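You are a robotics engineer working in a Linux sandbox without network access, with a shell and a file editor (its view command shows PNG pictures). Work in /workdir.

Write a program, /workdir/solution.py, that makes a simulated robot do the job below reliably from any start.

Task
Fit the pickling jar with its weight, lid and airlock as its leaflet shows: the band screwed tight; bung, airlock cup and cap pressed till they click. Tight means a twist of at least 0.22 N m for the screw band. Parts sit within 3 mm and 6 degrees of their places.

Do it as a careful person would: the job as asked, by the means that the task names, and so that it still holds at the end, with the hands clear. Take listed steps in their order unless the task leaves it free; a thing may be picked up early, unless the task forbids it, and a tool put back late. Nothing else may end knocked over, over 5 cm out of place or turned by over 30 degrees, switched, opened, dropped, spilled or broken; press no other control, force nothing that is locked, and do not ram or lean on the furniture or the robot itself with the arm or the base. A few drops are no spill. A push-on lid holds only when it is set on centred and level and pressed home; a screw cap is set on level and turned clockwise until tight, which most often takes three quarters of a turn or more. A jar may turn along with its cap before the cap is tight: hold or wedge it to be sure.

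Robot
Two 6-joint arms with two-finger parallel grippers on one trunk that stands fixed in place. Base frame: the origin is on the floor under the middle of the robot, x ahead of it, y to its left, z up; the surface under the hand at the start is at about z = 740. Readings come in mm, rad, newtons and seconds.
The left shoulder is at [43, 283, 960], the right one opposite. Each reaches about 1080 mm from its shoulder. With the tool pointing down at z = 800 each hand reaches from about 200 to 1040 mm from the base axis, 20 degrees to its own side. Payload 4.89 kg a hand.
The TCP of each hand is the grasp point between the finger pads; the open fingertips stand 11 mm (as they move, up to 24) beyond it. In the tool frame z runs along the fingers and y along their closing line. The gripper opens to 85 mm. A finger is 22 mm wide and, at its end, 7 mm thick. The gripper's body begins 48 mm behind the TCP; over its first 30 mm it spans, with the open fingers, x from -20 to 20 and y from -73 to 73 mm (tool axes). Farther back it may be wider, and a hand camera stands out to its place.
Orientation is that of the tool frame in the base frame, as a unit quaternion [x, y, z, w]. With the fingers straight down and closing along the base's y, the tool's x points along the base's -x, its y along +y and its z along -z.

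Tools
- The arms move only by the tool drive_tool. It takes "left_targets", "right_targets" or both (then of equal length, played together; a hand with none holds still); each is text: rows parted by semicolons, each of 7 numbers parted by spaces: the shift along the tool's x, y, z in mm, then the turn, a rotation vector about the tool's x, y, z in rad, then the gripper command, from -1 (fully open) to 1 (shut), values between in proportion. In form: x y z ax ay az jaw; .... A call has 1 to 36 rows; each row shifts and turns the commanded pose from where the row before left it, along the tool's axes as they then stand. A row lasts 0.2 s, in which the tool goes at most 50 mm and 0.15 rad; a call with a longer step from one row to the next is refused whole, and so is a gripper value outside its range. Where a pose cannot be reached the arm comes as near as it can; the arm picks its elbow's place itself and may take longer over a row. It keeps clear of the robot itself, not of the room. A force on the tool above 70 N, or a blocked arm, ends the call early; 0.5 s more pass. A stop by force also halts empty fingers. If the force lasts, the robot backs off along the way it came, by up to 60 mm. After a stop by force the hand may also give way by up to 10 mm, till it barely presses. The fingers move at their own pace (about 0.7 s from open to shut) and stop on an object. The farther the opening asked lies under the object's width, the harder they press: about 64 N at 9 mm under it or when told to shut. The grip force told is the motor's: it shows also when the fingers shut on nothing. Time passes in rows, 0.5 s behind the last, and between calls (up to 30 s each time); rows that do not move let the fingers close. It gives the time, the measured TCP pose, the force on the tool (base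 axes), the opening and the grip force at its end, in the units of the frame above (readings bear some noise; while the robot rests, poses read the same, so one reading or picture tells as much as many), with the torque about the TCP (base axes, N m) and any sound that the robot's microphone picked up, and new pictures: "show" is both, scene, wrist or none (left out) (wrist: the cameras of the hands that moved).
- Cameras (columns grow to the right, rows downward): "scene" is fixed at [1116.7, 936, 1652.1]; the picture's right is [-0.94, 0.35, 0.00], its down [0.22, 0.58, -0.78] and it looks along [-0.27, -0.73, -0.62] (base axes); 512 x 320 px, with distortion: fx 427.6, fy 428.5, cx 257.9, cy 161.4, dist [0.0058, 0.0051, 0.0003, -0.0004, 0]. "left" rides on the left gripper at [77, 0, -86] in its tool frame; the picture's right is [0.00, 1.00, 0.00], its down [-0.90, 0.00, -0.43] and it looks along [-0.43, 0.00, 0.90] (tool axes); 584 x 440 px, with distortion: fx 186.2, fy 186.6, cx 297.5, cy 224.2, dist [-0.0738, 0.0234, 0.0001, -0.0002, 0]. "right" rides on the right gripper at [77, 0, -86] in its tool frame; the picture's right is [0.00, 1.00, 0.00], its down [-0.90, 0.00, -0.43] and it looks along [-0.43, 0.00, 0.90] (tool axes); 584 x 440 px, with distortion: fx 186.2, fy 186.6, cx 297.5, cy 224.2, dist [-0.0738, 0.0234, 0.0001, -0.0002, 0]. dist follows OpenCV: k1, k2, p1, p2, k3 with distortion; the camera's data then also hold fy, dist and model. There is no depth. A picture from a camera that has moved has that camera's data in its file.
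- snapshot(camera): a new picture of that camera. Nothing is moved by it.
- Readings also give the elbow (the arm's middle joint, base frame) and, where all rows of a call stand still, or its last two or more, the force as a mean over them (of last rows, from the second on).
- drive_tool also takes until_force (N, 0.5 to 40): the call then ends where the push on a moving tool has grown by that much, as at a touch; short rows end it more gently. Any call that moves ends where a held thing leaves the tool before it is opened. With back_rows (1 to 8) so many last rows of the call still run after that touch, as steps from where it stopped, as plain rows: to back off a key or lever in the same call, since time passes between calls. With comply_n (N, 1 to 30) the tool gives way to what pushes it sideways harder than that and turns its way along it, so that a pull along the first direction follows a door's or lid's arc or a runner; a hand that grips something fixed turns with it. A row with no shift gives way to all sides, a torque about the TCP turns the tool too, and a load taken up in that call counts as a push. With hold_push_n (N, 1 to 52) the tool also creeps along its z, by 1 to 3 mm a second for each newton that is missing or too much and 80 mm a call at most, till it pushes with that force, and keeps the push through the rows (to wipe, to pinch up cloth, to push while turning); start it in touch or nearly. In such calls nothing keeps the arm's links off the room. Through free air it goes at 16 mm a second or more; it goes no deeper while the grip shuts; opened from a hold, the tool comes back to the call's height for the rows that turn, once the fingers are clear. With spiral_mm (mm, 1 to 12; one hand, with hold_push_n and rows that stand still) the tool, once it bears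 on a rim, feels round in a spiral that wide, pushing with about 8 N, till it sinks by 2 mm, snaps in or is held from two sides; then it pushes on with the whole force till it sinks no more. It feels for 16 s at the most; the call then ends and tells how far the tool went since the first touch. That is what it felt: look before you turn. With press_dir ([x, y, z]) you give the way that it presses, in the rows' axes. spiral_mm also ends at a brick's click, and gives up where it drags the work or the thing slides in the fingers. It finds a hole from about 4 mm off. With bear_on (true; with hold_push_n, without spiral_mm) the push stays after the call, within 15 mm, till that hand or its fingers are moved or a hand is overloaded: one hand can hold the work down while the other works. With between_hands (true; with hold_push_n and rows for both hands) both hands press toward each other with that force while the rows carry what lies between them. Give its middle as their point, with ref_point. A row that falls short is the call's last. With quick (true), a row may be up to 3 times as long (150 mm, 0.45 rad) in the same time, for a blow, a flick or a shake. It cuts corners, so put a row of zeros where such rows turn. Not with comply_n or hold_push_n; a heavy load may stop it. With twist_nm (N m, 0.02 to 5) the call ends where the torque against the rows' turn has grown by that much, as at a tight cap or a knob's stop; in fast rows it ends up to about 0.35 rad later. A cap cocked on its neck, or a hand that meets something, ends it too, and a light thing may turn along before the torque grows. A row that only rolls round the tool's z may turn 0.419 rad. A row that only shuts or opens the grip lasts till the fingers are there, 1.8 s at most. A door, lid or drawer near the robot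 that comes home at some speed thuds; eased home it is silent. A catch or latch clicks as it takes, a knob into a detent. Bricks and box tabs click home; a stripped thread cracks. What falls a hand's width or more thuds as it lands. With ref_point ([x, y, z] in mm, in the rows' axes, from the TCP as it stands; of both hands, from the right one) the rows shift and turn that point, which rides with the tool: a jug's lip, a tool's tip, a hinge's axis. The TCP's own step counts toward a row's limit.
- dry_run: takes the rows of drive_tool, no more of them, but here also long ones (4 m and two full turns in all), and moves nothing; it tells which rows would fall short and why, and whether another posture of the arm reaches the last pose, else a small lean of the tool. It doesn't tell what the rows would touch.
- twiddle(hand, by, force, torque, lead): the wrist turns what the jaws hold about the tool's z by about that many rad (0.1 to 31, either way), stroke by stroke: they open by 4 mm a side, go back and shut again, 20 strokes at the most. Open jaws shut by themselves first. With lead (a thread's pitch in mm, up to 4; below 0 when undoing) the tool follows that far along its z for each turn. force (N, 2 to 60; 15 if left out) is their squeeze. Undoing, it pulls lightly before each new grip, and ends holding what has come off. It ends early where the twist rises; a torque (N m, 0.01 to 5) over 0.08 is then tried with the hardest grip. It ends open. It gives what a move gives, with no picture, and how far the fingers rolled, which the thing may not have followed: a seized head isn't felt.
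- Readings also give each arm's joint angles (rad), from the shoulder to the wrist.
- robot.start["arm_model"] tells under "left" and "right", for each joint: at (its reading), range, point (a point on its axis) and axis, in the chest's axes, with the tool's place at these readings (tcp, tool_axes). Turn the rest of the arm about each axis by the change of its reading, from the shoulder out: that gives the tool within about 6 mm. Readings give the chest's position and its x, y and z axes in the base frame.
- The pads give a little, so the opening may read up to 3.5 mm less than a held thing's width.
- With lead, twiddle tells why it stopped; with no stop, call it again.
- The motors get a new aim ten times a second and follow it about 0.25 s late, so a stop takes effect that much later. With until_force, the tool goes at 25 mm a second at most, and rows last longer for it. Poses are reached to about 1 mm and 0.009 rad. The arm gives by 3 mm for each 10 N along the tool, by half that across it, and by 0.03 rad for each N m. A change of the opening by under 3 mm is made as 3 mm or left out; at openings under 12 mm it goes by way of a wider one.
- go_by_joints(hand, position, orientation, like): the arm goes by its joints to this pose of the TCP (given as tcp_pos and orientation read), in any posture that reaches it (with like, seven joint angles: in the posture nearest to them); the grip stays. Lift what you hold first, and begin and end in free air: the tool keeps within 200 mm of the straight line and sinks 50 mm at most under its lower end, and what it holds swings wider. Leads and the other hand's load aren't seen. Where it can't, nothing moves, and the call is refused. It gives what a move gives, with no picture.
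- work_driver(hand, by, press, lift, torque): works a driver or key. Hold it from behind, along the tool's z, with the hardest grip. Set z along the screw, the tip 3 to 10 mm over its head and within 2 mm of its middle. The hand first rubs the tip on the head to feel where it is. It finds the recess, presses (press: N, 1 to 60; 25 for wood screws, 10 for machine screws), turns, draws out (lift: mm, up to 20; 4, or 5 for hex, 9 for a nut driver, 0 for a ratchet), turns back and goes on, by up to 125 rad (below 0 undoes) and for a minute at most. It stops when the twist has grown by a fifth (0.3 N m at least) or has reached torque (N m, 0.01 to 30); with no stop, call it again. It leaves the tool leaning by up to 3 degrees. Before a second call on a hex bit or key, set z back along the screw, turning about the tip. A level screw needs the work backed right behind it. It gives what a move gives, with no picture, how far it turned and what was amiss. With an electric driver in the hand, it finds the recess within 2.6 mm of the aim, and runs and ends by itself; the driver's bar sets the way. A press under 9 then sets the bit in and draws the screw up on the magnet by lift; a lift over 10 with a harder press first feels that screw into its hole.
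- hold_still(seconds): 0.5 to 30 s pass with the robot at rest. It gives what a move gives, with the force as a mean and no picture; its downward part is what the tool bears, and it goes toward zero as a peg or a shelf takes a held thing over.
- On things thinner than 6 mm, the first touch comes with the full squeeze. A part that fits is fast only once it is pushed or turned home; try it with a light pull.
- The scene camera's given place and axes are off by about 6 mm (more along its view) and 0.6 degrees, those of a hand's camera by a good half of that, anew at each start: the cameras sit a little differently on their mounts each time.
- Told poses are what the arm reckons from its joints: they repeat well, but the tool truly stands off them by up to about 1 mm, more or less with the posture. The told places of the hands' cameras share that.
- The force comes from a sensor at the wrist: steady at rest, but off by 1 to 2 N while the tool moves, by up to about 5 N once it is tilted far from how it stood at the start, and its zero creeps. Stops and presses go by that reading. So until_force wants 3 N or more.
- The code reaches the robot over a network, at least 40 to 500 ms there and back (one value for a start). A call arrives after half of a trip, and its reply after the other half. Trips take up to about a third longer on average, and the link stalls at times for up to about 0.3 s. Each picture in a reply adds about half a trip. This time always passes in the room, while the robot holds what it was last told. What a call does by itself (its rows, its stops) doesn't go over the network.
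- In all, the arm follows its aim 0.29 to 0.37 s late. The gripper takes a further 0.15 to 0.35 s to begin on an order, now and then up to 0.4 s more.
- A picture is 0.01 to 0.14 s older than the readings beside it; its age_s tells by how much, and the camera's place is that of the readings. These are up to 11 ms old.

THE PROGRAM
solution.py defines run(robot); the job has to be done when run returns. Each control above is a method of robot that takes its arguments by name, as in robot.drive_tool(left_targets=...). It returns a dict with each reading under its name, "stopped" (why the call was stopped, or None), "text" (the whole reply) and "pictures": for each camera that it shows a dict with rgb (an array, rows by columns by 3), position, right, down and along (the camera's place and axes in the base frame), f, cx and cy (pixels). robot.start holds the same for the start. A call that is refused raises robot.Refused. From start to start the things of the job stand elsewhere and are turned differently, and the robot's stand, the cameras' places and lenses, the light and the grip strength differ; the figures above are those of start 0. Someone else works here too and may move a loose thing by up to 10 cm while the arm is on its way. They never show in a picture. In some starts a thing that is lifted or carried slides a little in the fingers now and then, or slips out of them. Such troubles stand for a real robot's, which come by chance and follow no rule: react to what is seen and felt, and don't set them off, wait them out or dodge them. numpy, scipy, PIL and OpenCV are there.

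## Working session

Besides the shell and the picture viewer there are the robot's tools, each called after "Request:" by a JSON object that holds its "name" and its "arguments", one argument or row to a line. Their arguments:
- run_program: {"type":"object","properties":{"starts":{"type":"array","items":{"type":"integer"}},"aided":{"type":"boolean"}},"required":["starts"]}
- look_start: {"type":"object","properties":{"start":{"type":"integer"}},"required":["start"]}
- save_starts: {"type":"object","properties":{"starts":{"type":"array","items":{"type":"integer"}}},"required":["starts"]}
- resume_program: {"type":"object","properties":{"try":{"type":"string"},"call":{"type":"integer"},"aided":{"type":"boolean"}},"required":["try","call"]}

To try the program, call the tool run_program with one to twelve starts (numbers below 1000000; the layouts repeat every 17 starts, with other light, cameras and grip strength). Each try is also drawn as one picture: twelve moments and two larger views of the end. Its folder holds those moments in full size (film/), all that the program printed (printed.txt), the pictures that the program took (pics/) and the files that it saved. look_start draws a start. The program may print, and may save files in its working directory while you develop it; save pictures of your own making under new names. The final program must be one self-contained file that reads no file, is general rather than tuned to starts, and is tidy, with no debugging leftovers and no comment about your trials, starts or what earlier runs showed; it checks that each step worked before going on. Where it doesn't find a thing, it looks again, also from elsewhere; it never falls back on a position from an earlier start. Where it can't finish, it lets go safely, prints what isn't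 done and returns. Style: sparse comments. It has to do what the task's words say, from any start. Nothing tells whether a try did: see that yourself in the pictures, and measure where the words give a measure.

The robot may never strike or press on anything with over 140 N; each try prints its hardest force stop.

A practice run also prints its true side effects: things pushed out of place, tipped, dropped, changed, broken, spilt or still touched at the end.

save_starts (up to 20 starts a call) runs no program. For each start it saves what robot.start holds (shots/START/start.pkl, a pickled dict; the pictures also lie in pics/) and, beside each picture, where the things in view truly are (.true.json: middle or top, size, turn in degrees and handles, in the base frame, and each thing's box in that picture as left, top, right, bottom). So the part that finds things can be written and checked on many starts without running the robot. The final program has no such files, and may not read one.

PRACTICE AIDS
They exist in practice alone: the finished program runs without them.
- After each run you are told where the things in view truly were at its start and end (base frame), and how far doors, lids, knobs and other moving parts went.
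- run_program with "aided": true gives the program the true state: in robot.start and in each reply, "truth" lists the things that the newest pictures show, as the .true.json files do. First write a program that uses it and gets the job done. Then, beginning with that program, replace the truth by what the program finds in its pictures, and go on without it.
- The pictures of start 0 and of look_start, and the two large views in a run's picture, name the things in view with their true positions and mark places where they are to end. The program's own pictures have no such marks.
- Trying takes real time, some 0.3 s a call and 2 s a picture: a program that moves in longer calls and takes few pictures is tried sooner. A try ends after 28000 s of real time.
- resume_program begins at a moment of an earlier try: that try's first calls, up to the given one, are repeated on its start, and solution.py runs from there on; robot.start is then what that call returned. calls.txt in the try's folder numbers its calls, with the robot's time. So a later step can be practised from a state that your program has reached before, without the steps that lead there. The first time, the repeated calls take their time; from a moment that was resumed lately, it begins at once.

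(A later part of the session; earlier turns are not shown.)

Request:
{"name": "run_program", "arguments": {
  "starts": [204,205,206,207,208,209,210,211,212,213,216,218],
  "aided": true
}}

```text
start 204: the program ran to its end; ended at 176 s after 126 calls; force stops 0; side effects: none; picture: runs/014_start204/film.png
truly, at the start (base frame, mm): pickling jar middle [833.0, -32.0, 807.0], turned 142.0 degrees; pickle follower middle [839.0, -184.0, 766.0], turned -67.0 degrees; stone weight middle [732.0, -358.0, 753.0], turned 22.0 degrees; pickling lid middle [757.0, -179.0, 756.0], turned 157.0 degrees; airlock bell middle [828.0, 128.0, 766.0], turned -126.0 degrees; screw band middle [867.0, -277.0, 754.0], turned 0.0 degrees; rubber bung middle [905.0, 110.0, 756.0], turned 129.0 degrees; airlock cup middle [745.0, 214.0, 763.0], turned -10.0 degrees; airlock cap middle [991.0, 229.0, 746.0], turned -130.0 degrees; pickling leaflet middle [585.0, 43.0, 873.0], turned 96.0 degrees
truly, at the end (base frame, mm): pickling jar middle [833.0, -32.0, 807.0], turned 142.0 degrees; pickle follower middle [832.0, -31.0, 852.0], turned -54.0 degrees; stone weight middle [831.0, -32.0, 849.0], turned 53.0 degrees; pickling lid middle [757.0, -179.0, 756.0], turned 157.0 degrees; airlock bell middle [828.0, 128.0, 766.0], turned -126.0 degrees; screw band middle [867.0, -277.0, 754.0], turned 0.0 degrees; rubber bung middle [905.0, 110.0, 756.0], turned 129.0 degrees; airlock cup middle [745.0, 214.0, 763.0], turned -10.0 degrees; airlock cap middle [991.0, 229.0, 746.0], turned -130.0 degrees; jar lid tray middle [820.0, -230.0, 746.0], turned 90.0 degrees; pickling leaflet middle [585.0, 43.0, 873.0], turned 96.0 degrees; airlock tray middle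 [820.0, 170.0, 751.0], turned 90.0 degrees
TROUBLE the weight is not fitted

start 205: the program ran to its end; ended at 170 s after 148 calls; force stops 0; side effects: none; picture: runs/014_start205/film.png
truly, at the start (base frame, mm): pickling jar middle [682.0, -64.0, 807.0], turned -108.0 degrees; pickle follower middle [788.0, -213.0, 766.0], turned -56.0 degrees; stone weight middle [677.0, -352.0, 759.0], turned -142.0 degrees; pickling lid middle [673.0, -233.0, 756.0], turned 90.0 degrees; airlock bell middle [641.0, 76.0, 766.0], turned -152.0 degrees; screw band middle [767.0, -327.0, 754.0], turned 0.0 degrees; rubber bung middle [706.0, 97.0, 756.0], turned 132.0 degrees; airlock cup middle [715.0, 183.0, 763.0], turned 57.0 degrees; airlock cap middle [869.0, 173.0, 746.0], turned 13.0 degrees; pickling leaflet middle [475.0, -79.0, 873.0], turned 94.0 degrees; jar lid tray middle [720.0, -280.0, 746.0], turned 90.0 degrees; airlock tray middle [720.0, 120.0, 751.0], turned 90.0 degrees; green t-shirt middle [641.0, -562.0, 772.0], its own corners (two of the hem, then the upper outer ends) [[645.0, -641.0, 741.0], [637.0, -569.0, 741.0], [739.0, -513.0, 741.0], [564.0, -617.0, 741.0]], the middle of its top edge [663.0, -478.0, 745.0], 21% lying open
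truly, at the end (base frame, mm): pickling jar middle [682.0, -64.0, 807.0], turned -108.0 degrees; pickle follower middle [680.0, -64.0, 852.0], turned -46.0 degrees; stone weight middle [679.0, -63.0, 849.0], turned -118.0 degrees; pickling lid middle [673.0, -233.0, 756.0], turned 90.0 degrees; airlock bell middle [641.0, 76.0, 766.0], turned -152.0 degrees; screw band middle [767.0, -327.0, 754.0], turned 0.0 degrees; rubber bung middle [706.0, 97.0, 756.0], turned 132.0 degrees; airlock cup middle [715.0, 183.0, 763.0], turned 57.0 degrees; airlock cap middle [869.0, 173.0, 746.0], turned 13.0 degrees; airlock tray middle [720.0, 120.0, 751.0], turned 90.0 degrees; pickling leaflet middle [475.0, -79.0, 873.0], turned 94.0 degrees; jar lid tray middle [720.0, -280.0, 746.0], turned 90.0 degrees
TROUBLE the weight is not fitted

start 206: the program did not end by itself; ended at 3266 s after 3318 calls; force stops 0; side effects: pj jar is still touched; pj band is still touched; picture: runs/014_start206/film.png
truly, at the start (base frame, mm): pickling jar middle [606.0, -75.0, 807.0], turned 173.0 degrees; pickle follower middle [693.0, -214.0, 766.0], turned 23.0 degrees; stone weight middle [685.0, -428.0, 753.0], turned -109.0 degrees; pickling lid middle [623.0, -233.0, 756.0], turned 90.0 degrees; airlock bell middle [592.0, 115.0, 766.0], turned -47.0 degrees; screw band middle [717.0, -327.0, 754.0], turned 0.0 degrees; rubber bung middle [658.0, 87.0, 756.0], turned -88.0 degrees; airlock cup middle [635.0, 179.0, 763.0], turned -1.0 degrees; airlock cap middle [754.0, 250.0, 746.0], turned 171.0 degrees; pickling leaflet middle [414.0, -51.0, 873.0], turned 87.0 degrees; airlock tray middle [658.0, 105.0, 751.0], turned 96.0 degrees; jar lid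 tray middle [670.0, -280.0, 746.0], turned 90.0 degrees
truly, at the end (base frame, mm): pickling jar middle [826.0, 148.0, 807.0], turned 69.0 degrees; pickle follower middle [827.0, 147.0, 852.0], turned -66.0 degrees; stone weight middle [827.0, 147.0, 849.0], turned -177.0 degrees; pickling lid middle [825.0, 148.0, 879.0], turned 18.0 degrees; airlock bell middle [603.0, 244.0, 766.0], turned -31.0 degrees; screw band middle [826.0, 148.0, 872.0], turned -179.0 degrees; rubber bung middle [670.0, 239.0, 756.0], turned -74.0 degrees; airlock cup middle [623.0, 316.0, 763.0], turned -75.0 degrees; airlock cap middle [769.0, 346.0, 746.0], turned 148.0 degrees; airlock tray middle [666.0, 256.0, 751.0], turned 110.0 degrees; green t-shirt middle [591.0, -562.0, 772.0], its own corners (two of the hem, then the upper outer ends) [[595.0, -641.0, 741.0], [587.0, -569.0, 741.0], [689.0, -513.0, 741.0], [514.0, -617.0, 741.0]], the middle of its top edge [613.0, -478.0, 745.0], 21% lying open; jar lid tray middle [670.0, -280.0, 746.0], turned 90.0 degrees

start 207: the program ran to its end; ended at 179 s after 136 calls; force stops 0; side effects: none; picture: runs/014_start207/film.png
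truly, at the start (base frame, mm): pickling jar middle [726.0, 82.0, 807.0], turned 121.0 degrees; pickle follower middle [767.0, -83.0, 766.0], turned 90.0 degrees; stone weight middle [680.0, -275.0, 753.0], turned 160.0 degrees; pickling lid middle [673.0, -83.0, 756.0], turned 90.0 degrees; airlock bell middle [766.0, 262.0, 766.0], turned -22.0 degrees; screw band middle [767.0, -177.0, 754.0], turned 0.0 degrees; rubber bung middle [715.0, 235.0, 756.0], turned -178.0 degrees; airlock cup middle [592.0, 481.0, 757.0], turned -77.0 degrees; airlock cap middle [775.0, 342.0, 752.0], turned 83.0 degrees; jar lid tray middle [720.0, -130.0, 746.0], turned 90.0 degrees; green t-shirt middle [641.0, -412.0, 772.0], its own corners (two of the hem, then the upper outer ends) [[645.0, -491.0, 741.0], [637.0, -419.0, 741.0], [739.0, -363.0, 741.0], [564.0, -467.0, 741.0]], the middle of its top edge [663.0, -328.0, 745.0], 21% lying open; airlock tray middle [720.0, 270.0, 751.0], turned 90.0 degrees; pickling leaflet middle [483.0, 10.0, 873.0], turned 89.0 degrees
truly, at the end (base frame, mm): pickling jar middle [726.0, 82.0, 807.0], turned 121.0 degrees; pickle follower middle [727.0, 83.0, 852.0], turned 103.0 degrees; stone weight middle [725.0, 84.0, 849.0], turned -169.0 degrees; pickling lid middle [673.0, -83.0, 756.0], turned 90.0 degrees; airlock bell middle [766.0, 262.0, 766.0], turned -22.0 degrees; screw band middle [767.0, -177.0, 754.0], turned 0.0 degrees; rubber bung middle [715.0, 235.0, 756.0], turned -178.0 degrees; airlock cup middle [592.0, 481.0, 757.0], turned -77.0 degrees; airlock cap middle [775.0, 342.0, 752.0], turned 83.0 degrees; jar lid tray middle [720.0, -130.0, 746.0], turned 90.0 degrees; pickling leaflet middle [483.0, 10.0,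 873.0], turned 89.0 degrees; airlock tray middle [720.0, 270.0, 751.0], turned 90.0 degrees
TROUBLE the weight is not fitted

start 208: the program ran to its end; ended at 2907 s after 2417 calls; force stops 0; side effects: pj lock on the floor; picture: runs/014_start208/film.png
truly, at the start (base frame, mm): pickling jar middle [747.0, -3.0, 807.0], turned -1.0 degrees; pickle follower middle [881.0, -123.0, 766.0], turned -149.0 degrees; stone weight middle [791.0, -254.0, 759.0], turned 110.0 degrees; pickling lid middle [773.0, -133.0, 756.0], turned 90.0 degrees; airlock bell middle [828.0, 263.0, 766.0], turned 130.0 degrees; screw band middle [867.0, -227.0, 754.0], turned 0.0 degrees; rubber bung middle [784.0, 217.0, 756.0], turned -159.0 degrees; airlock cup middle [966.0, 166.0, 757.0], turned -6.0 degrees; airlock cap middle [923.0, 360.0, 746.0], turned -117.0 degrees; pickling leaflet middle [576.0, 19.0, 873.0], turned 94.0 degrees; airlock tray middle [825.0, 212.0, 751.0], turned 89.0 degrees
truly, at the end (base frame, mm): pickling jar middle [1194.0, 190.0, 784.0], turned 171.0 degrees; pickle follower middle [1201.0, 237.0, 781.0], turned -102.0 degrees; stone weight middle [1201.0, 235.0, 781.0], turned -9.0 degrees; pickling lid middle [1206.0, 261.0, 783.0], turned -9.0 degrees; airlock bell middle [835.0, 366.0, 766.0], turned 120.0 degrees; screw band middle [1205.0, 254.0, 784.0], turned 171.0 degrees; rubber bung middle [784.0, 333.0, 756.0], turned -168.0 degrees; airlock cup middle [1185.0, 582.0, 17.0], turned 4.0 degrees; airlock cap middle [932.0, 424.0, 746.0], turned -113.0 degrees; airlock tray middle [823.0, 323.0, 751.0], turned 79.0 degrees; pickling leaflet middle [576.0, 19.0, 873.0], turned 94.0 degrees
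TROUBLE the band is not fitted

start 209: the program ran to its end; ended at 181 s after 150 calls; force stops 0; side effects: none; picture: runs/014_start209/film.png
truly, at the start (base frame, mm): pickling jar middle [619.0, -12.0, 807.0], turned -116.0 degrees; pickle follower middle [739.0, -166.0, 766.0], turned 165.0 degrees; stone weight middle [633.0, -373.0, 753.0], turned 66.0 degrees; pickling lid middle [637.0, -181.0, 756.0], turned 99.0 degrees; airlock bell middle [644.0, 132.0, 766.0], turned 33.0 degrees; screw band middle [717.0, -277.0, 754.0], turned 0.0 degrees; rubber bung middle [689.0, 118.0, 756.0], turned -99.0 degrees; airlock cup middle [621.0, 203.0, 779.0], turned 0.0 degrees; airlock cap middle [749.0, 318.0, 746.0], turned -178.0 degrees; pickling leaflet middle [407.0, -111.0, 873.0], turned 91.0 degrees; jar lid tray middle [670.0, -230.0, 746.0], turned 90.0 degrees; airlock tray middle [670.0, 170.0, 751.0], turned 90.0 degrees; green t-shirt middle [591.0, -512.0, 772.0], its own corners (two of the hem, then the upper outer ends) [[595.0, -591.0, 741.0], [587.0, -519.0, 741.0], [689.0, -463.0, 741.0], [514.0, -567.0, 741.0]], the middle of its top edge [613.0, -428.0, 745.0], 21% lying open
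truly, at the end (base frame, mm): pickling jar middle [619.0, -12.0, 807.0], turned -116.0 degrees; pickle follower middle [620.0, -13.0, 852.0], turned -174.0 degrees; stone weight middle [620.0, -14.0, 849.0], turned 93.0 degrees; pickling lid middle [637.0, -181.0, 756.0], turned 99.0 degrees; airlock bell middle [644.0, 132.0, 766.0], turned 33.0 degrees; screw band middle [717.0, -277.0, 754.0], turned 0.0 degrees; rubber bung middle [689.0, 118.0, 756.0], turned -99.0 degrees; airlock cup middle [621.0, 203.0, 779.0], turned 0.0 degrees; airlock cap middle [749.0, 318.0, 746.0], turned -178.0 degrees; airlock tray middle [670.0, 170.0, 751.0], turned 90.0 degrees; pickling leaflet middle [407.0, -111.0, 873.0], turned 91.0 degrees; jar lid tray middle [670.0, -230.0, 746.0], turned 90.0 degrees
TROUBLE the weight is not fitted

start 210: the program did not end by itself; ended at 3519 s after 3266 calls; force stops 0; side effects: pj jar is still touched; pj band is still touched; pj leaflet is still touched; picture: runs/014_start210/film.png
truly, at the start (base frame, mm): pickling jar middle [651.0, -41.0, 807.0], turned 64.0 degrees; pickle follower middle [789.0, -157.0, 766.0], turned 9.0 degrees; stone weight middle [693.0, -246.0, 759.0], turned 90.0 degrees; pickling lid middle [673.0, -183.0, 756.0], turned 90.0 degrees; airlock bell middle [674.0, 152.0, 766.0], turned -53.0 degrees; screw band middle [767.0, -277.0, 754.0], turned 0.0 degrees; rubber bung middle [735.0, 160.0, 756.0], turned -15.0 degrees; airlock cup middle [628.0, 234.0, 779.0], turned 48.0 degrees; airlock cap middle [796.0, 204.0, 752.0], turned 17.0 degrees; pickling leaflet middle [464.0, -67.0, 873.0], turned 90.0 degrees; jar lid tray middle [720.0, -230.0, 746.0],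 turned 90.0 degrees; green t-shirt middle [641.0, -512.0, 772.0], its own corners (two of the hem, then the upper outer ends) [[645.0, -591.0, 741.0], [637.0, -519.0, 741.0], [739.0, -463.0, 741.0], [564.0, -567.0, 741.0]], the middle of its top edge [663.0, -428.0, 745.0], 21% lying open; airlock tray middle [723.0, 169.0, 751.0], turned 94.0 degrees
truly, at the end (base frame, mm): pickling jar middle [925.0, -137.0, 807.0], turned -42.0 degrees; pickle follower middle [925.0, -138.0, 852.0], turned -85.0 degrees; stone weight middle [925.0, -140.0, 849.0], turned 8.0 degrees; pickling lid middle [925.0, -136.0, 879.0], turned -2.0 degrees; airlock bell middle [674.0, 152.0, 766.0], turned -53.0 degrees; screw band middle [925.0, -137.0, 872.0], turned -180.0 degrees; rubber bung middle [735.0, 160.0, 756.0], turned -15.0 degrees; airlock cup middle [628.0, 234.0, 779.0], turned 48.0 degrees; airlock cap middle [796.0, 204.0, 752.0], turned 17.0 degrees; jar lid tray middle [724.0, -229.0, 746.0], turned 91.0 degrees; airlock tray middle [723.0, 169.0, 751.0], turned 94.0 degrees; pickling leaflet middle [506.0, -99.0, 873.0], turned 97.0 degrees

start 211: the program ran to its end; ended at 237 s after 120 calls; force stops 0; side effects: none; picture: runs/014_start211/film.png
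truly, at the start (base frame, mm): pickling jar middle [824.0, 8.0, 807.0], turned 72.0 degrees; pickle follower middle [867.0, -133.0, 766.0], turned 90.0 degrees; stone weight middle [722.0, -333.0, 753.0], turned 1.0 degrees; pickling lid middle [773.0, -133.0, 756.0], turned 90.0 degrees; airlock bell middle [754.0, 253.0, 766.0], turned -122.0 degrees; screw band middle [797.0, -216.0, 754.0], turned -144.0 degrees; rubber bung middle [928.0, 199.0, 750.0], turned -59.0 degrees; airlock cup middle [861.0, 185.0, 779.0], turned -1.0 degrees; airlock cap middle [1080.0, 251.0, 746.0], turned -18.0 degrees; pickling leaflet middle [576.0, -61.0, 873.0], turned 84.0 degrees
truly, at the end (base frame, mm): pickling jar middle [824.0, 8.0, 807.0], turned 72.0 degrees; pickle follower middle [825.0, 7.0, 852.0], turned 101.0 degrees; stone weight middle [826.0, 6.0, 849.0], turned 29.0 degrees; pickling lid middle [773.0, -133.0, 756.0], turned 90.0 degrees; airlock bell middle [754.0, 253.0, 766.0], turned -122.0 degrees; screw band middle [797.0, -216.0, 754.0], turned -144.0 degrees; rubber bung middle [928.0, 199.0, 750.0], turned -59.0 degrees; airlock cup middle [861.0, 185.0, 779.0], turned -1.0 degrees; airlock cap middle [1080.0, 251.0, 746.0], turned -18.0 degrees; jar lid tray middle [820.0, -180.0, 746.0], turned 90.0 degrees; pickling leaflet middle [576.0, -61.0, 873.0], turned 84.0 degrees; airlock tray middle [814.0, 230.0, 751.0], turned 90.0 degrees
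TROUBLE the weight is not fitted

start 212: the program ran to its end; ended at 192 s after 147 calls; force stops 0; side effects: none; picture: runs/014_start212/film.png
truly, at the start (base frame, mm): pickling jar middle [731.0, 8.0, 807.0], turned 36.0 degrees; pickle follower middle [817.0, -133.0, 766.0], turned 90.0 degrees; stone weight middle [742.0, -207.0, 759.0], turned -174.0 degrees; pickling lid middle [723.0, -133.0, 756.0], turned 90.0 degrees; airlock bell middle [783.0, 294.0, 766.0], turned 161.0 degrees; screw band middle [750.0, -322.0, 748.0], turned -7.0 degrees; rubber bung middle [812.0, 111.0, 751.0], turned -147.0 degrees; airlock cup middle [706.0, 206.0, 763.0], turned -20.0 degrees; airlock cap middle [805.0, 383.0, 746.0], turned 30.0 degrees; pickling leaflet middle [524.0, 5.0, 873.0], turned 89.0 degrees; jar lid tray middle [770.0, -180.0, 746.0], turned 90.0 degrees
truly, at the end (base frame, mm): pickling jar middle [731.0, 8.0, 807.0], turned 36.0 degrees; pickle follower middle [730.0, 6.0, 852.0], turned 107.0 degrees; stone weight middle [730.0, 6.0, 849.0], turned -146.0 degrees; pickling lid middle [723.0, -133.0, 756.0], turned 90.0 degrees; airlock bell middle [783.0, 294.0, 766.0], turned 161.0 degrees; screw band middle [750.0, -322.0, 748.0], turned -7.0 degrees; rubber bung middle [812.0, 111.0, 751.0], turned -147.0 degrees; airlock cup middle [706.0, 206.0, 763.0], turned -20.0 degrees; airlock cap middle [805.0, 383.0, 746.0], turned 30.0 degrees; airlock tray middle [770.0, 220.0, 751.0], turned 90.0 degrees; pickling leaflet middle [524.0, 5.0, 873.0], turned 89.0 degrees; jar lid tray middle [770.0, -180.0, 746.0], turned 90.0 degrees
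TROUBLE the weight is not fitted

start 213: the program ran to its end; ended at 170 s after 123 calls; force stops 0; side effects: none; picture: runs/014_start213/film.png
truly, at the start (base frame, mm): pickling jar middle [830.0, 107.0, 807.0], turned 180.0 degrees; pickle follower middle [867.0, -83.0, 766.0], turned 90.0 degrees; stone weight middle [774.0, -271.0, 753.0], turned -136.0 degrees; pickling lid middle [773.0, -83.0, 756.0], turned 90.0 degrees; airlock bell middle [841.0, 227.0, 766.0], turned -108.0 degrees; screw band middle [800.0, -168.0, 754.0], turned -55.0 degrees; rubber bung middle [907.0, 252.0, 756.0], turned -80.0 degrees; airlock cup middle [679.0, 240.0, 757.0], turned -179.0 degrees; airlock cap middle [865.0, 429.0, 746.0], turned 35.0 degrees; pickling leaflet middle [570.0, 159.0, 873.0], turned 91.0 degrees; airlock tray middle [820.0, 270.0, 751.0], turned 90.0 degrees; green t-shirt middle [741.0, -412.0, 772.0], its own corners (two of the hem, then the upper outer ends) [[745.0, -491.0, 741.0], [737.0, -419.0, 741.0], [839.0, -363.0, 741.0], [664.0, -467.0, 741.0]], the middle of its top edge [763.0, -328.0, 745.0], 21% lying open; jar lid tray middle [820.0, -130.0, 746.0], turned 90.0 degrees
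truly, at the end (base frame, mm): pickling jar middle [830.0, 107.0, 807.0], turned 180.0 degrees; pickle follower middle [831.0, 106.0, 852.0], turned 88.0 degrees; stone weight middle [832.0, 105.0, 849.0], turned 126.0 degrees; pickling lid middle [773.0, -83.0, 756.0], turned 90.0 degrees; airlock bell middle [841.0, 227.0, 766.0], turned -108.0 degrees; screw band middle [800.0, -168.0, 754.0], turned -55.0 degrees; rubber bung middle [907.0, 252.0, 756.0], turned -80.0 degrees; airlock cup middle [679.0, 240.0, 757.0], turned -179.0 degrees; airlock cap middle [865.0, 429.0, 746.0], turned 35.0 degrees; pickling leaflet middle [570.0, 159.0, 873.0], turned 91.0 degrees; jar lid tray middle [820.0, -130.0, 746.0], turned 90.0 degrees; airlock tray middle [820.0, 270.0, 751.0], turned 90.0 degrees
TROUBLE the weight is not fitted

start 216: the program ran to its end; ended at 687 s after 567 calls; force stops 0; side effects: none; picture: runs/014_start216/film.png
truly, at the start (base frame, mm): pickling jar middle [707.0, -44.0, 807.0], turned 70.0 degrees; pickle follower middle [817.0, -183.0, 766.0], turned 90.0 degrees; stone weight middle [741.0, -249.0, 759.0], turned -78.0 degrees; pickling lid middle [723.0, -183.0, 756.0], turned 90.0 degrees; airlock bell middle [705.0, 193.0, 766.0], turned 86.0 degrees; screw band middle [817.0, -277.0, 754.0], turned 0.0 degrees; rubber bung middle [841.0, 93.0, 756.0], turned -145.0 degrees; airlock cup middle [640.0, 61.0, 757.0], turned -152.0 degrees; airlock cap middle [861.0, 309.0, 746.0], turned 109.0 degrees; jar lid tray middle [770.0, -230.0, 746.0], turned 90.0 degrees; pickling leaflet middle [511.0, -66.0, 873.0], turned 89.0 degrees; green t-shirt middle [691.0, -512.0, 772.0], its own corners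 (two of the hem, then the upper outer ends) [[695.0, -591.0, 741.0], [687.0, -519.0, 741.0], [789.0, -463.0, 741.0], [614.0, -567.0, 741.0]], the middle of its top edge [713.0, -428.0, 745.0], 21% lying open
truly, at the end (base frame, mm): pickling jar middle [708.0, -44.0, 807.0], turned 62.0 degrees; stone weight middle [708.0, -43.0, 849.0], turned -60.0 degrees; pickling lid middle [708.0, -43.0, 879.0], turned 97.0 degrees; airlock bell middle [707.0, -44.0, 925.0], turned 61.0 degrees; screw band middle [708.0, -44.0, 872.0], turned -84.0 degrees; rubber bung middle [707.0, -43.0, 890.0], turned -163.0 degrees; airlock cup middle [707.0, -43.0, 916.0], turned -178.0 degrees; airlock cap middle [707.0, -43.0, 948.0], turned 73.0 degrees; green t-shirt middle [691.0, -512.0, 772.0], its own corners (two of the hem, then the upper outer ends) [[695.0, -591.0, 741.0], [687.0, -519.0, 741.0], [789.0, -463.0, 741.0], [614.0, -567.0, 741.0]], the middle of its top edge [713.0, -428.0, 745.0], 21% lying open
ALL DONE

start 218: the program ran to its end; ended at 469 s after 309 calls; force stops 0; side effects: none; picture: runs/014_start218/film.png
truly, at the start (base frame, mm): pickling jar middle [841.0, -21.0, 807.0], turned 131.0 degrees; pickle follower middle [867.0, -181.0, 766.0], turned 92.0 degrees; stone weight middle [755.0, -304.0, 759.0], turned -177.0 degrees; pickling lid middle [773.0, -184.0, 756.0], turned 92.0 degrees; airlock bell middle [751.0, 172.0, 766.0], turned 89.0 degrees; screw band middle [866.0, -255.0, 754.0], turned 77.0 degrees; rubber bung middle [856.0, 91.0, 756.0], turned -123.0 degrees; airlock cup middle [812.0, 244.0, 763.0], turned 1.0 degrees; airlock cap middle [1011.0, 192.0, 746.0], turned -33.0 degrees; pickling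 leaflet middle [566.0, -3.0, 873.0], turned 92.0 degrees; airlock tray middle [820.0, 170.0, 751.0], turned 90.0 degrees; jar lid tray middle [822.0, -229.0, 746.0], turned 92.0 degrees; green t-shirt middle [741.0, -512.0, 772.0], its own corners (two of the hem, then the upper outer ends) [[745.0, -591.0, 741.0], [737.0, -519.0, 741.0], [839.0, -463.0, 741.0], [664.0, -567.0, 741.0]], the middle of its top edge [763.0, -428.0, 745.0], 21% lying open
truly, at the end (base frame, mm): pickling jar middle [1127.0, 1.0, 784.0], turned -154.0 degrees; pickle follower middle [1147.0, -39.0, 782.0], turned 25.0 degrees; stone weight middle [1144.0, -36.0, 781.0], turned -154.0 degrees; pickling lid middle [984.0, -273.0, 750.0], turned 130.0 degrees; airlock bell middle [751.0, 172.0, 766.0], turned 89.0 degrees; screw band middle [984.0, -272.0, 748.0], turned -75.0 degrees; rubber bung middle [856.0, 91.0, 756.0], turned -123.0 degrees; airlock cup middle [812.0, 244.0, 763.0], turned 1.0 degrees; airlock cap middle [1011.0, 192.0, 746.0], turned -33.0 degrees; jar lid tray middle [816.0, -236.0, 746.0], turned 89.0 degrees; green t-shirt middle [741.0, -512.0, 772.0], its own corners (two of the hem, then the upper outer ends) [[745.0, -591.0, 741.0], [737.0, -519.0, 741.0], [839.0, -463.0, 741.0], [664.0, -567.0, 741.0]], the middle of its top edge [763.0, -428.0, 745.0], 21% lying open; pickling leaflet middle [566.0, -3.0, 873.0], turned 92.0 degrees; airlock tray middle [820.0, 170.0, 751.0], turned 90.0 degrees
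TROUBLE the band is not fitted
```

```bash
cd /workdir; grep -h "again\|centre" runs/014_start204/log.txt | cut -c1-150 | head -8; for r in 206 208 210 216 218; do echo == $r $(head -1 runs/014_start$r/log.txt); grep -n "turned\|again\|screw jar\|eased" runs/014_start$r/log.txt | grep -v "no hand" | cut -c1-170 | awk 'NR<=26' | sed 's/  */ /g'; done 2>&1 | head -120
```

```text
   centre [[0.0, -1.0, -0.0], [-2.0, 0.0, -0.0]]
Trying again: no hand can get at the follower
   centre [[-1.0, 1.0, -0.0], [-2.0, 0.0, -0.0]]
Trying again: no hand can get at the follower
   centre [[-1.0, 1.0, -0.0], [-2.0, 0.0, -0.0]]
Trying again: no hand can get at the follower
   centre [[-1.0, 1.0, -0.0], [-2.0, 0.0, -0.0]]
Trying again: no hand can get at the follower
== 206 TIGHT 0.6 28
132:Trying again: the band does not go in
163: turned 0.72 False [-2.8 -4.2 21.7] [-0.12 0.15 0.07] [605.8 -75.8 889.8] 
164: turned 1.44 False [-7.8 -3.7 23.2] [-0.03 0.1 0.05] [605. -76.1 886.7] 
165: turned 2.16 False [-8.6 -3.3 27.4] [-0.18 0.12 0.04] [604.7 -75. 881.6] 
166: turned 2.89 False [-5. -0.8 21.8] [-0.12 0.12 0.05] [605.8 -75.1 879.7] 
167: turned 3.60 False [-3.6 -0.3 18.2] [-0.11 0.02 -0.05] [605.5 -75.8 875.8] 
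168: turned 4.32 False [-8.1 -2.6 28.3] [ 0.09 -0.03 0.04] [605. -75.3 871.3] 
169: turned 5.04 False [-9.3 1. 27.8] [-0.22 -0.19 0.05] [604.9 -74.4 870.8] 
170: turned 5.76 False [-7.5 2.4 25.5] [-0.39 0.07 0.06] [604.9 -73.7 870.3] 
171: turned 6.49 False [-4.3 4. 22.4] [-0.28 0.02 0.03] [605.7 -73.3 869.8] 
172: turned 7.20 False [-2.8 4.2 26.2] [-0.07 0.1 0.05] [606.5 -73.3 869.1] 
173: turned 7.46 True [-2.5 -0.1 3.4] [ 0.13 -0.1 -0.08] [606.7 -73.7 868.9] 
174:116 411.7 screw jar right [606.7 -73.7 868.9] w 58.0/59 ([607.0, -75.0, 807.0], 0, 174.0, [740.0, 875.0])
175: turned 7.61 True [-0.8 2.9 1.5] [-0.14 -0.04 -0.07] [607.4 -73.7 868. ] 
176:117 424.7 screw jar right [607.4 -73.7 868. ] w 58.3/52 ([607.0, -74.0, 808.0], 0, 173.0, [740.0, 875.0])
177: turned 7.64 True [-1.5 0.2 2. ] [-0.06 -0.1 -0.14] [607.7 -73.9 867.9] 
178:118 427.7 screw jar right [607.7 -73.9 867.9] w 58.3/52 ([607.0, -75.0, 807.0], 0, 173.0, [740.0, 875.0])
179: turned 7.67 True [-0.2 0.2 2.5] [-0.01 -0.04 -0.2 ] [608.2 -73.6 867.7] 
180:119 430.6 screw jar right [608.2 -73.6 867.7] w 58.3/52 ([607.0, -74.0, 807.0], 0, 174.0, [740.0, 875.0])
181: turned 7.70 True [-0.2 1.2 2.2] [-0.2 -0.17 -0.15] [608.4 -73.5 867.7] 
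182:120 433.5 screw jar right [608.4 -73.5 867.7] w 58.3/52 ([608.0, -74.0, 807.0], 0, 174.0, [740.0, 875.0])
183: turned 7.73 True [-0.2 1. 1.1] [-0.08 -0.18 -0.18] [608.5 -73.3 867.7] 
184:121 436.5 screw jar right [608.5 -73.3 867.7] w 58.3/52 ([608.0, -74.0, 808.0], 0, 174.0, [740.0, 875.0])
185: turned 7.76 True [-1.5 1.1 2.5] [-0.1 -0.27 -0.13] [608.7 -73.1 867.7] 
186:122 439.4 screw jar right [608.7 -73.1 867.7] w 58.3/52 ([608.0, -74.0, 807.0], 0, 174.0, [740.0, 875.0])
187: turned 7.79 True [-0.6 1.5 1.8] [-0.09 -0.09 -0.1 ] [608.8 -72.8 867.7] 
== 208 TIGHT 0.6 28
28:Trying again: the follower is not where it was
100: turned 0.71 False [-4.8 -2.7 24. ] [-0.04 0.17 0.04] [747.3 -3.3 892.2] 
101: turned 1.44 False [-4.4 -1.9 21.4] [-0.07 0.17 0.06] [747.7 -3.4 891.3] 
102: turned 2.15 False [-3.2 -3.5 24.2] [-0.27 0.12 0.06] [747.8 -3.8 889.7] 
103: turned 2.87 False [-2.8 -3. 22.6] [-0.24 0.09 0.06] [747.5 -4. 888.5] 
104: turned 3.60 False [-3.9 -2.4 24.8] [-0.04 0.26 0.05] [747.5 -3.8 886.5] 
105: turned 3.96 False [-4.2 -2.9 22.6] [0.08 0.19 0.06] [747.5 -3.7 886.1] 
106: turned 4.68 False [-3.9 -0.9 22.1] [-0.28 0.11 0.04] [747.8 -3.1 886. ] 
107: turned 5.40 False [-2.5 -0.2 25.9] [0.03 0.25 0.06] [748. -3. 884.9] 
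108: turned 6.13 False [-2.7 -0.1 25.7] [0.05 0.14 0.06] [747.8 -3.3 884.2] 
109: turned 6.84 False [-3.3 0.1 23.4] [-0.1 -0.14 0.06] [747.8 -3.3 883.7] 
110: turned 7.57 False [-1.2 1.4 22.2] [-0.33 0.14 0.06] [748. -3.2 883.1] 
111: turned 7.87 True [0.3 0.2 3.4] [-0.06 0.06 -0.16] [748. -3.3 882.6] 
112: 81 359.2 screw jar right [748. -3.3 882.6] w 58.4/64 ([748.0, -3.0, 807.0], 0, 0.0, [740.0, 875.0])
113: turned 7.90 True [0.9 0.4 2.3] [-0.04 -0.19 -0.09] [748.3 -3.3 882.4] 
114: 82 362.6 screw jar right [748.3 -3.3 882.4] w 58.4/64 ([748.0, -3.0, 807.0], 0, 0.0, [740.0, 875.0])
115: turned 7.93 True [-0.3 1.6 2.8] [-0.07 0.07 -0.08] [748.4 -2.9 882.3] 
116: 83 366.3 screw jar right [748.4 -2.9 882.3] w 58.4/64 ([748.0, -3.0, 807.0], 0, 0.0, [740.0, 875.0])
117: turned 7.96 True [-1.2 0.3 3.4] [ 0.02 -0.14 -0.07] [748.6 -2.8 882.1] 
118: 84 369.9 screw jar right [748.6 -2.8 882.1] w 58.4/64 ([749.0, -3.0, 807.0], 0, 0.0, [740.0, 875.0])
119: turned 7.99 True [-1.2 -0.1 3.8] [ 0.14 -0.17 -0.09] [748.7 -2.6 882. ] 
120: 85 373.4 screw jar right [748.7 -2.6 882. ] w 58.4/64 ([749.0, -2.0, 807.0], 0, 0.0, [740.0, 875.0])
121: turned 8.02 True [-0.4 1.6 3.2] [-0.05 -0.02 -0.12] [748.9 -2.3 881.8] 
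122: 86 378.0 screw jar right [748.9 -2.3 881.8] w 58.4/64 ([749.0, -2.0, 807.0], 0, 0.0, [740.0, 875.0])
123: turned 8.04 True [-1.1 0.3 4.4] [-0.04 0.06 -0.15] [749. -2.2 881.7] 
124: 87 381.4 screw jar right [749. -2.2 881.7] w 58.4/64 ([749.0, -2.0, 807.0], 0, 0.0, [740.0, 875.0])
== 210 TIGHT 0.6 28
94: turned 0.72 False [-2.5 -0.4 19. ] [0.07 0.27 0.04] [650.1 -39.9 889.8] 
95: turned 1.44 False [-1.5 -1.3 27.1] [-0.25 0.22 0.04] [651.3 -39.8 876.1] 
96: turned 2.16 False [-1.6 -1.1 25.1] [-0.21 0.17 0.05] [651.1 -40.7 875.9] 
97: turned 2.88 False [-3.6 -3.2 25.6] [-0.25 0.14 0.05] [650.7 -40.9 875.1] 
98: turned 3.60 False [-5.2 -2.3 24.2] [-0.14 0.31 0.05] [649.9 -40.9 874.5] 
99: turned 3.96 False [-5.8 -3.6 24.9] [-0.16 0.07 0.04] [649.7 -40.6 874.2] 
100: turned 4.68 False [-2.8 0.9 25.5] [-0.23 0.27 0.05] [649.9 -39.5 874.1] 
101: turned 5.40 False [-3.9 0.5 24.6] [-0.16 0.1 0.03] [650.5 -39.3 873.3] 
102: turned 6.12 False [-4.1 -0.1 24.8] [-0.01 0.04 0.06] [651. -39.3 872.7] 
103: turned 6.84 False [-0.1 -0.4 22.1] [-0.15 0.18 0.04] [651.2 -39.6 872.2] 
104: turned 7.56 False [-1.8 -1.1 26.2] [0.01 0.02 0.04] [651.3 -40.2 871.4] 
105: turned 7.80 True [ 2.1 1. -0.6] [-0.05 -0.02 -0.05] [651.2 -40.3 869.8] 
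106: 77 306.6 screw jar right [651.2 -40.3 869.8] w 58.1/38 ([651.0, -40.0, 808.0], 0, 66.0, [740.0, 875.0])
107: turned 7.83 True [ 1.4 -0.4 0.7] [-0.16 0.3 -0.04] [651.6 -39.9 869.3] 
108: 78 309.8 screw jar right [651.6 -39.9 869.3] w 58.1/38 ([651.0, -40.0, 807.0], 0, 67.0, [740.0, 875.0])
109: turned 7.86 True [-2.6 0.2 1.9] [-0.05 0.06 -0.02] [652. -40.2 869.1] 
110: 79 313.1 screw jar right [652. -40.2 869.1] w 58.1/38 ([651.0, -40.0, 807.0], 0, 67.0, [740.0, 875.0])
111: turned 7.89 True [-0.4 0.2 1. ] [-0.07 0.17 -0.19] [652.2 -39.8 868.8] 
112: 80 316.3 screw jar right [652.2 -39.8 868.8] w 58.1/38 ([651.0, -39.0, 807.0], 0, 67.0, [740.0, 875.0])
113: turned 7.92 True [-0.9 0.1 1.3] [-0.02 -0.1 -0.08] [652.4 -39.6 868.9] 
114: 81 319.5 screw jar right [652.4 -39.6 868.9] w 58.1/38 ([652.0, -39.0, 807.0], 0, 67.0, [740.0, 875.0])
115: turned 7.95 True [ 0.1 0.7 -0.9] [-0.09 -0.19 -0.02] [652.4 -39.4 868.8] 
116: 82 322.7 screw jar right [652.4 -39.4 868.8] w 58.1/38 ([652.0, -39.0, 807.0], 0, 67.0, [740.0, 875.0])
117: turned 7.98 True [-2.2 -1.1 1.9] [-0.01 -0.06 -0.09] [652.8 -39.6 868.7] 
118: 83 325.9 screw jar right [652.8 -39.6 868.7] w 58.1/38 ([652.0, -39.0, 807.0], 0, 67.0, [740.0, 875.0])
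119: turned 8.01 True [-0.4 -0.6 2.2] [ 0.05 0.4 -0.08] [652.7 -39.2 868.6] 
== 216 TIGHT 0.6 28
61:Trying again: the fingers met something at the follower
70:Trying again: the fingers met something at the follower
89:Trying again: the lid is not where it was
131: turned 0.72 False [-2.2 -4. 23.9] [-0.24 0.12 0.04] [707.4 -44.6 892.1] 
132: turned 1.44 False [-4.1 -6.9 22.1] [0.01 0.19 0.07] [707. -44.6 891.4] 
133: turned 2.16 False [-4. -2.4 21.9] [0. 0.11 0.05] [707.2 -44. 889.3] 
134: turned 2.46 False [-3.9 -2.5 21.2] [-0.1 0.1 0.06] [707.4 -43.7 886.5] 
135: turned 3.19 False [-5.2 -2.6 25.8] [-0.22 0.14 0.07] [707.4 -43.9 886. ] 
136: turned 3.90 False [-6. -2.9 26.1] [-0.14 0.05 0.05] [707.4 -43.9 885.5] 
137: turned 4.63 False [-5.4 -3.5 23.5] [ 0.01 -0.01 0.05] [707.6 -43.8 884.7] 
138: turned 5.35 False [-5.5 -1.8 23.9] [-0.29 0.12 0.05] [707.7 -43.6 884.2] 
139: turned 6.07 False [-4.5 -1.1 22.4] [-0.41 0.06 0.05] [707.7 -43.5 883.7] 
140: turned 6.79 False [-2.9 -0.5 25.6] [-0.23 0.18 0.05] [707.6 -43.4 883.2] 
141: turned 7.51 False [-4. -2.1 25.4] [ 0. -0.14 0.05] [708. -43.5 882.6] 
142: turned 7.89 True [-3. 0.2 2.8] [ 0.11 -0.02 -0.04] [708.1 -43. 882.3] 
143:104 347.2 screw jar right [708.1 -43. 882.3] w 58.4/49 ([707.0, -43.0, 808.0], 0, 71.0, [740.0, 875.0])
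144: turned 7.92 False [-3.3 -0.5 24.9] [0.04 0.04 0.5 ] [708.9 -42.7 882.9] 
145:105 357.9 screw jar right [708.9 -42.7 882.9] w 58.4/49 ([708.0, -42.0, 807.0], 0, 70.0, [740.0, 875.0])
146: turned 7.95 False [-1.6 0.7 24.5] [-0.05 0.07 0.55] [709.4 -42.4 882.7] 
147:106 358.9 screw jar right [709.4 -42.4 882.7] w 58.4/49 ([708.0, -42.0, 807.0], 0, 68.0, [740.0, 875.0])
148: turned 7.98 False [-1.1 0.7 24.7] [-0.16 0.11 0.55] [709.9 -42.5 882.5] 
149:107 360.0 screw jar right [709.9 -42.5 882.5] w 58.4/50 ([709.0, -42.0, 807.0], 0, 67.0, [740.0, 875.0])
150: turned 8.01 False [ 1.7 0.3 22. ] [-0.03 0. 0.56] [709.9 -42.7 882.5] 
151:108 361.1 screw jar right [709.9 -42.7 882.5] w 58.4/49 ([709.0, -42.0, 807.0], 0, 65.0, [740.0, 875.0])
152: turned 8.04 False [ 1.3 0.3 26.5] [-0.03 0.04 0.63] [709.9 -42.9 881.4] 
153:109 363.2 screw jar right [709.9 -42.9 881.4] w 58.4/49 ([709.0, -42.0, 807.0], 0, 64.0, [740.0, 875.0])
== 218 TIGHT 0.6 28
81:Trying again: the lid is not where it was
88:Trying again: the band is not where it was
108:Trying again: the band is not where it was
128:Trying again: the band is not where it was
148:Trying again: the band is not where it was
```

```bash
cd /workdir
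sed -n '66,92p' runs/014_start218/log.txt | cut -c1-150 | sed 's/  */ /g'; echo; sed -n '54,72p;154,400p' runs/014_start216/log.txt | grep -v "inspect\|approach" | cut -c1-140 | sed 's/  */ /g'
```

```text
 load off [-0. 0.2 0.4] tilt -0.2 
 56 233.0 in lid right [841.3 -20.4 904.3] w 26.7/50 ([841.0, -21.0, 880.0], 0, 102.0, [869.0, 890.0])
lid foot [841.1 -20.4 868.9] [841. -21. 875.]
 57 240.1 inspect lid right [802.3 41.4 933. ] w 35.6/0 ([841.0, -21.0, 879.0], 0, 101.0, [869.0, 890.0])
 58 244.0 inspect lid right [890.5 -84.2 912.9] w 35.6/0 ([841.0, -21.0, 879.0], 0, 101.0, [869.0, 890.0])
 59 248.5 inspect band right [ 929.3 -217.3 805.4] w 69.6/0 ([866.0, -255.0, 754.0], 0, 77.0, [746.0, 762.0])
 60 251.4 inspect band right [ 928.2 -292. 805.1] w 69.6/0 ([866.0, -255.0, 754.0], 0, 77.0, [746.0, 762.0])
 61 254.4 approach band right [ 866.6 -255.3 815.2] w 69.6/0 ([866.0, -255.0, 754.0], 0, 77.0, [746.0, 762.0])
 62 257.0 approach band right [ 865.2 -255. 785.7] w 69.6/0 ([866.0, -255.0, 754.0], 0, 77.0, [746.0, 762.0])
 63 259.8 at band right [ 866.4 -255.1 770.1] w 69.6/0 ([866.0, -255.0, 754.0], 0, 77.0, [746.0, 762.0])
 64 266.5 held band right [ 865.4 -255.5 771. ] w 58.1/45 ([867.0, -256.0, 754.0], 0, 77.0, [746.0, 762.0])
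 load off [ 1. -0.6 0. ] tilt 0.0 
 65 273.1 inspect lid right [814. 70.4 911.9] w 58.1/44 ([841.0, -21.0, 879.0], 0, 101.0, [869.0, 890.0])
 66 275.7 inspect lid right [885.2 -91.8 893.8] w 58.1/45 ([890.0, -139.0, 855.0], 53, 96.0, [825.0, 886.0])
 CHANGED lid [ 40.7 -118.9 -20.3]
Trying again: the lid is not where it was
 67 287.9 scene band None None None ([867.0, -255.0, 754.0], 0, 88.0, [746.0, 762.0])
 68 290.6 search band right [ 879.8 -325. 980.2] w 68.0/0 ([867.0, -255.0, 754.0], 0, 88.0, [746.0, 762.0])
 69 293.0 search band right [ 881.2 -184.1 981.1] w 68.0/0 ([867.0, -255.0, 754.0], 0, 88.0, [746.0, 762.0])
 70 297.0 inspect band right [ 865.5 -141.9 802.4] w 68.0/0 ([867.0, -255.0, 754.0], 0, 88.0, [746.0, 762.0])
 71 299.8 inspect band right [ 904.5 -337.5 799.5] w 68.0/0 ([869.0, -174.0, 754.0], 0, 89.0, [746.0, 762.0])
 CHANGED band [ 2. 81. 0.]
Trying again: the band is not where it was
 72 302.0 scene band None None None ([869.0, -174.0, 754.0], 0, 89.0, [746.0, 762.0])
 73 304.5 search band right [ 879.7 -245. 979.4] w 68.0/0 ([869.0, -174.0, 754.0], 0, 89.0, [746.0, 762.0])
 74 306.9 search band right [ 880.7 -103.9 981.4] w 68.0/0 ([869.0, -174.0, 754.0], 0, 89.0, [746.0, 762.0])
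 75 311.1 inspect band right [ 931.1 -136.9 805.3] w 68.0/0 ([869.0, -174.0, 754.0], 0, 89.0, [746.0, 762.0])

 CHANGED weight [-1. -2. 0.]
 centre [[0.0, 0.0, -0.0], [-1.0, -2.0, -0.0]]
Trying again: the fingers met something at the follower
 51 160.1 scene weight None None None ([706.0, -46.0, 849.0], 0, -51.0, [836.0, 862.0])
 52 163.5 search weight right [ 756.2 -115.5 980.2] w 21.6/0 ([706.0, -46.0, 849.0], 0, -51.0, [836.0, 862.0])
 53 165.5 search weight right [756.5 23.5 979.1] w 21.6/0 ([706.0, -46.0, 849.0], 0, -51.0, [836.0, 862.0])
 centre [[0.0, 0.0, -0.0], [-1.0, -2.0, -0.0]]
Trying again: the fingers met something at the follower
 58 176.6 scene weight None None None ([706.0, -46.0, 849.0], 0, -51.0, [836.0, 862.0])
 59 178.1 search weight right [ 756.7 -116.4 979.6] w 21.6/0 ([706.0, -46.0, 849.0], 0, -51.0, [836.0, 862.0])
 eased [ 3.8 1. -0.2] [ 0.12 -0.16 0.02]
 CHANGED band [-2.4 -0.7 7.8]
116 394.0 at bung left [840.6 93.2 781.7] w 35.5/0 ([841.0, 93.0, 756.0], 0, -145.0, [746.0, 767.0])
117 399.5 held bung left [840.6 93.1 782.1] w 17.6/14 ([840.0, 93.0, 757.0], 0, -152.0, [746.0, 767.0])
 load off [-1. 0. 0.5] tilt 0.0 
120 407.8 over bung left [707.7 -43. 933.8] w 22.4/36 ([708.0, -42.0, 908.0], 0, -162.0, [898.0, 919.0])
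 load off [-0. 0.9 -0.2] tilt -0.6 
121 411.6 in bung left [708.3 -43.2 923.5] w 23.2/38 ([708.0, -43.0, 898.0], 0, -162.0, [888.0, 909.0])
bung foot [708.7 -43.5 887.4] [708. -43. 890.]
 CHANGED bung [-2. 0. 7.5]
 push [0.1 0.1 0.6] [706.6 -43.2 934.4] 
 push [ 1.9 -0.3 5.4] [706.7 -42.9 934. ] 
 push [ 3. -1.7 8.4] [707. -43.5 932.9] 
 push [ 4.2 -1.1 12.1] [707.4 -44. 932.2] 
 push [ 3.2 1.5 15.9] [708.4 -43.3 931.3] 
 push [ 4.1 2.1 19. ] [709. -42.5 929.9] 
 push [ 1.1 3.8 23.3] [709.1 -42.5 929.6] 
 push [ 2.8 3. 28. ] [709. -42.4 929.4] 
 push [ 2.8 1. 27.2] [709.2 -42.2 925.7] snap
 CHANGED bung [ 1. 0. -7.5]
132 459.7 at cup left [653.3 35.6 776.2] w 18.9/0 ([640.0, 61.0, 757.0], 90, -152.0, [735.0, 779.0])
133 462.3 held cup left [654.5 34.8 776.4] w 8.0/55 ([640.0, 61.0, 757.0], 90, -152.0, [735.0, 779.0])
 load off [-0.3 -0.2 0. ] tilt 0.0 
 CHANGED cup [ 2.8 -0. 0.4]
138 493.7 at cup left [843. 30.6 763.6] w 45.1/0 ([843.0, 1.0, 757.0], 90, -180.0, [734.0, 780.0])
139 498.1 held cup left [842.9 30.9 764. ] w 33.9/46 ([843.0, 1.0, 757.0], 90, -180.0, [734.0, 780.0])
 load off [-0.1 -0. -0. ] tilt 0.0 
142 509.4 over cup left [702.4 -47.6 972.1] w 33.6/44 ([707.0, -43.0, 943.0], 2, 178.0, [909.0, 977.0])
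 load off [-0.1 -0.6 0.8] tilt 1.8 
143 514.7 in cup left [702.1 -48.8 946.8] w 33.6/44 ([707.0, -44.0, 918.0], 2, 178.0, [884.0, 951.0])
cup foot [706.9 -43.5 883.9] [707. -43. 901.]
150 532.5 at cup left [706.9 -43.2 947.6] w 46.1/0 ([707.0, -43.0, 917.0], 1, -178.0, [884.0, 951.0])
151 537.1 held cup left [706.8 -43.2 947.2] w 33.9/47 ([707.0, -43.0, 917.0], 1, -178.0, [884.0, 951.0])
 load off [ 0.3 -0.2 -0. ] tilt 1.0 
 push [ 0. -0.1 0.5] [706.8 -43.2 947.2] 
 push [-0.3 0.3 5.8] [706.8 -43.3 947.2] 
 push [-1. 0.4 11.2] [707. -43.4 947.1] 
 push [-1.5 0.7 16.8] [706.9 -43.4 947. ] 
 push [-0.6 0.2 21.3] [706.7 -43.3 946.9] 
 push [-1.3 0.5 26.8] [706.9 -43.3 946.8] 
 push [-1.8 0.8 30.5] [707. -43.4 946.6] 
 push [-1.3 0.2 33.7] [706.6 -43.6 945.4] snap
158 567.5 at bell left [705.4 193.2 802.8] w 35.5/0 ([705.0, 193.0, 766.0], 0, 86.0, [746.0, 787.0])
159 573.1 held bell left [705.3 193.2 802. ] w 24.3/47 ([705.0, 193.0, 767.0], 0, 86.0, [746.0, 787.0])
 load off [-0.2 0.1 0.5] tilt 0.0 
Trying again: the bell left the fingers
160 576.1 scene bell None None None ([705.0, 195.0, 766.0], 0, 83.0, [746.0, 787.0])
161 578.8 search bell left [754.6 124.6 979.8] w 14.7/0 ([705.0, 195.0, 766.0], 0, 83.0, [746.0, 787.0])
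162 580.9 search bell left [754.9 265.4 979.6] w 14.7/0 ([705.0, 195.0, 766.0], 0, 83.0, [746.0, 787.0])
167 591.9 at bell left [705.7 195.1 802.3] w 35.5/0 ([705.0, 195.0, 766.0], 0, 83.0, [746.0, 787.0])
168 597.4 held bell left [705.4 195.2 802.1] w 24.3/46 ([705.0, 195.0, 767.0], 0, 83.0, [746.0, 787.0])
 load off [-0. -0.3 0.5] tilt 0.0 
171 606.7 over bell left [ 707.5 -43.5 1013.6] w 24.3/46 ([707.0, -43.0, 978.0], 0, 63.0, [957.0, 998.0])
 load off [-0.3 0.3 0. ] tilt -0.2 
172 616.7 in bell left [706.3 -43.6 972.7] w 24.3/46 ([706.0, -44.0, 937.0], 0, 63.0, [917.0, 958.0])
bell foot [706.2 -43.5 916.6] [707. -43. 949.]
179 635.7 at cap left [861.1 309.2 766.2] w 51.2/0 ([861.0, 309.0, 746.0], 0, 109.0, [740.0, 753.0])
180 638.1 held cap left [860.9 308.9 767.2] w 39.7/46 ([861.0, 309.0, 747.0], 0, 109.0, [740.0, 753.0])
 load off [ 0. -0. 0.5] tilt 0.0 
183 648.1 over cap left [706.5 -43.4 984.8] w 39.2/44 ([707.0, -43.0, 964.0], 1, 73.0, [957.0, 971.0])
 load off [ 0.3 0.3 -0.1] tilt 0.7 
184 655.0 in cap left [707. -43.2 969.5] w 39.2/44 ([707.0, -43.0, 949.0], 1, 73.0, [942.0, 956.0])
cap foot [707.3 -43.1 942.3] [707. -43. 949.]
 push [-0.4 0.2 0.8] [707.4 -42.9 979.1] 
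 push [-0.7 0.5 6. ] [707.4 -43. 978.9] 
 push [-0.5 0.7 11.3] [707.5 -43.2 978.7] 
 push [-1.5 1.3 15.2] [707.3 -42.5 977.7] snap
191 687.1 end None None None None
ALL DONE
```

```bash
cd /workdir && grep -H "CHANGED\|SLID\|left the" runs/014_start*/log.txt | sed 's/runs.014_start//; s/.log.txt//; s/  */ /g' | awk -F: '{c[$1]++; if(c[$1]<=7) print}' | cut -c1-90
```

```text
204: CHANGED weight [-2. 0. 0.]
204: CHANGED follower [-1. 2. 0.]
205: CHANGED weight [-3. 1. 0.]
205: CHANGED follower [-2. 0. 0.]
206: CHANGED band [-1. 0. 5.]
206: CHANGED band [-2.6 3.7 19.9]
206: CHANGED band [ 3.1 3.9 21.5]
207: CHANGED weight [-1. 2. 0.]
208: CHANGED follower [-48. -40. 0.]
208: CHANGED band [0. 1. 5.]
208: CHANGED band [ 0.1 1.2 20.6]
208: CHANGED band [359.3 90.4 4.7]
209: CHANGED weight [ 1. -2. 0.]
210: CHANGED band [0. 1. 5.]
210: CHANGED band [-1.3 2. 19.5]
210: CHANGED band [ 0.2 3.6 19.4]
211: CHANGED weight [ 2. -2. 0.]
212: CHANGED weight [-1. -2. 0.]
213: CHANGED weight [ 2. -2. 0.]
216: CHANGED weight [-1. -2. 0.]
216: CHANGED weight [1. 2. 0.]
216: CHANGED lid [ 22. -96. 0.]
216: CHANGED band [0. 0. 5.]
216: CHANGED band [-2.4 -0.7 7.8]
216: CHANGED bung [-2. 0. 7.5]
216: CHANGED bung [ 1. 0. -7.5]
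218: CHANGED lid [ 40.7 -118.9 -20.3]
218: CHANGED band [ 2. 81. 0.]
218: CHANGED band [ 1. -1. -124.]
218: load off [0.2 0. 2.5] tilt 1.9 SLID
218: CHANGED band [ 1. 0. -124.]
218: load off [0. 0.1 3. ] tilt 1.0 SLID
218: CHANGED band [ 7. 8. -124.]
```

```bash
cd /workdir && ls runs/014_start218 runs/014_start218/film | head -30; awk '{ if ($0 ~ /27[0-9]\.[0-9]/) print }' runs/014_start218/calls.txt | cut -c1-900 | head -12
```

```text
runs/014_start218:
calls.txt
film
film.png
log.pkl
log.txt
pics
printed.txt
solution.py

runs/014_start218/film:
00_0s.png
01_22s.png
02_48s.png
03_78s.png
04_101s.png
05_138s.png
06_177s.png
07_224s.png
08_280s.png
09_354s.png
10_408s.png
11_469s.png
168 273.1 s drive_tool
169 273.4 s snapshot
170 275.7 s drive_tool
171 276.1 s snapshot
172 279.5 s drive_tool
```

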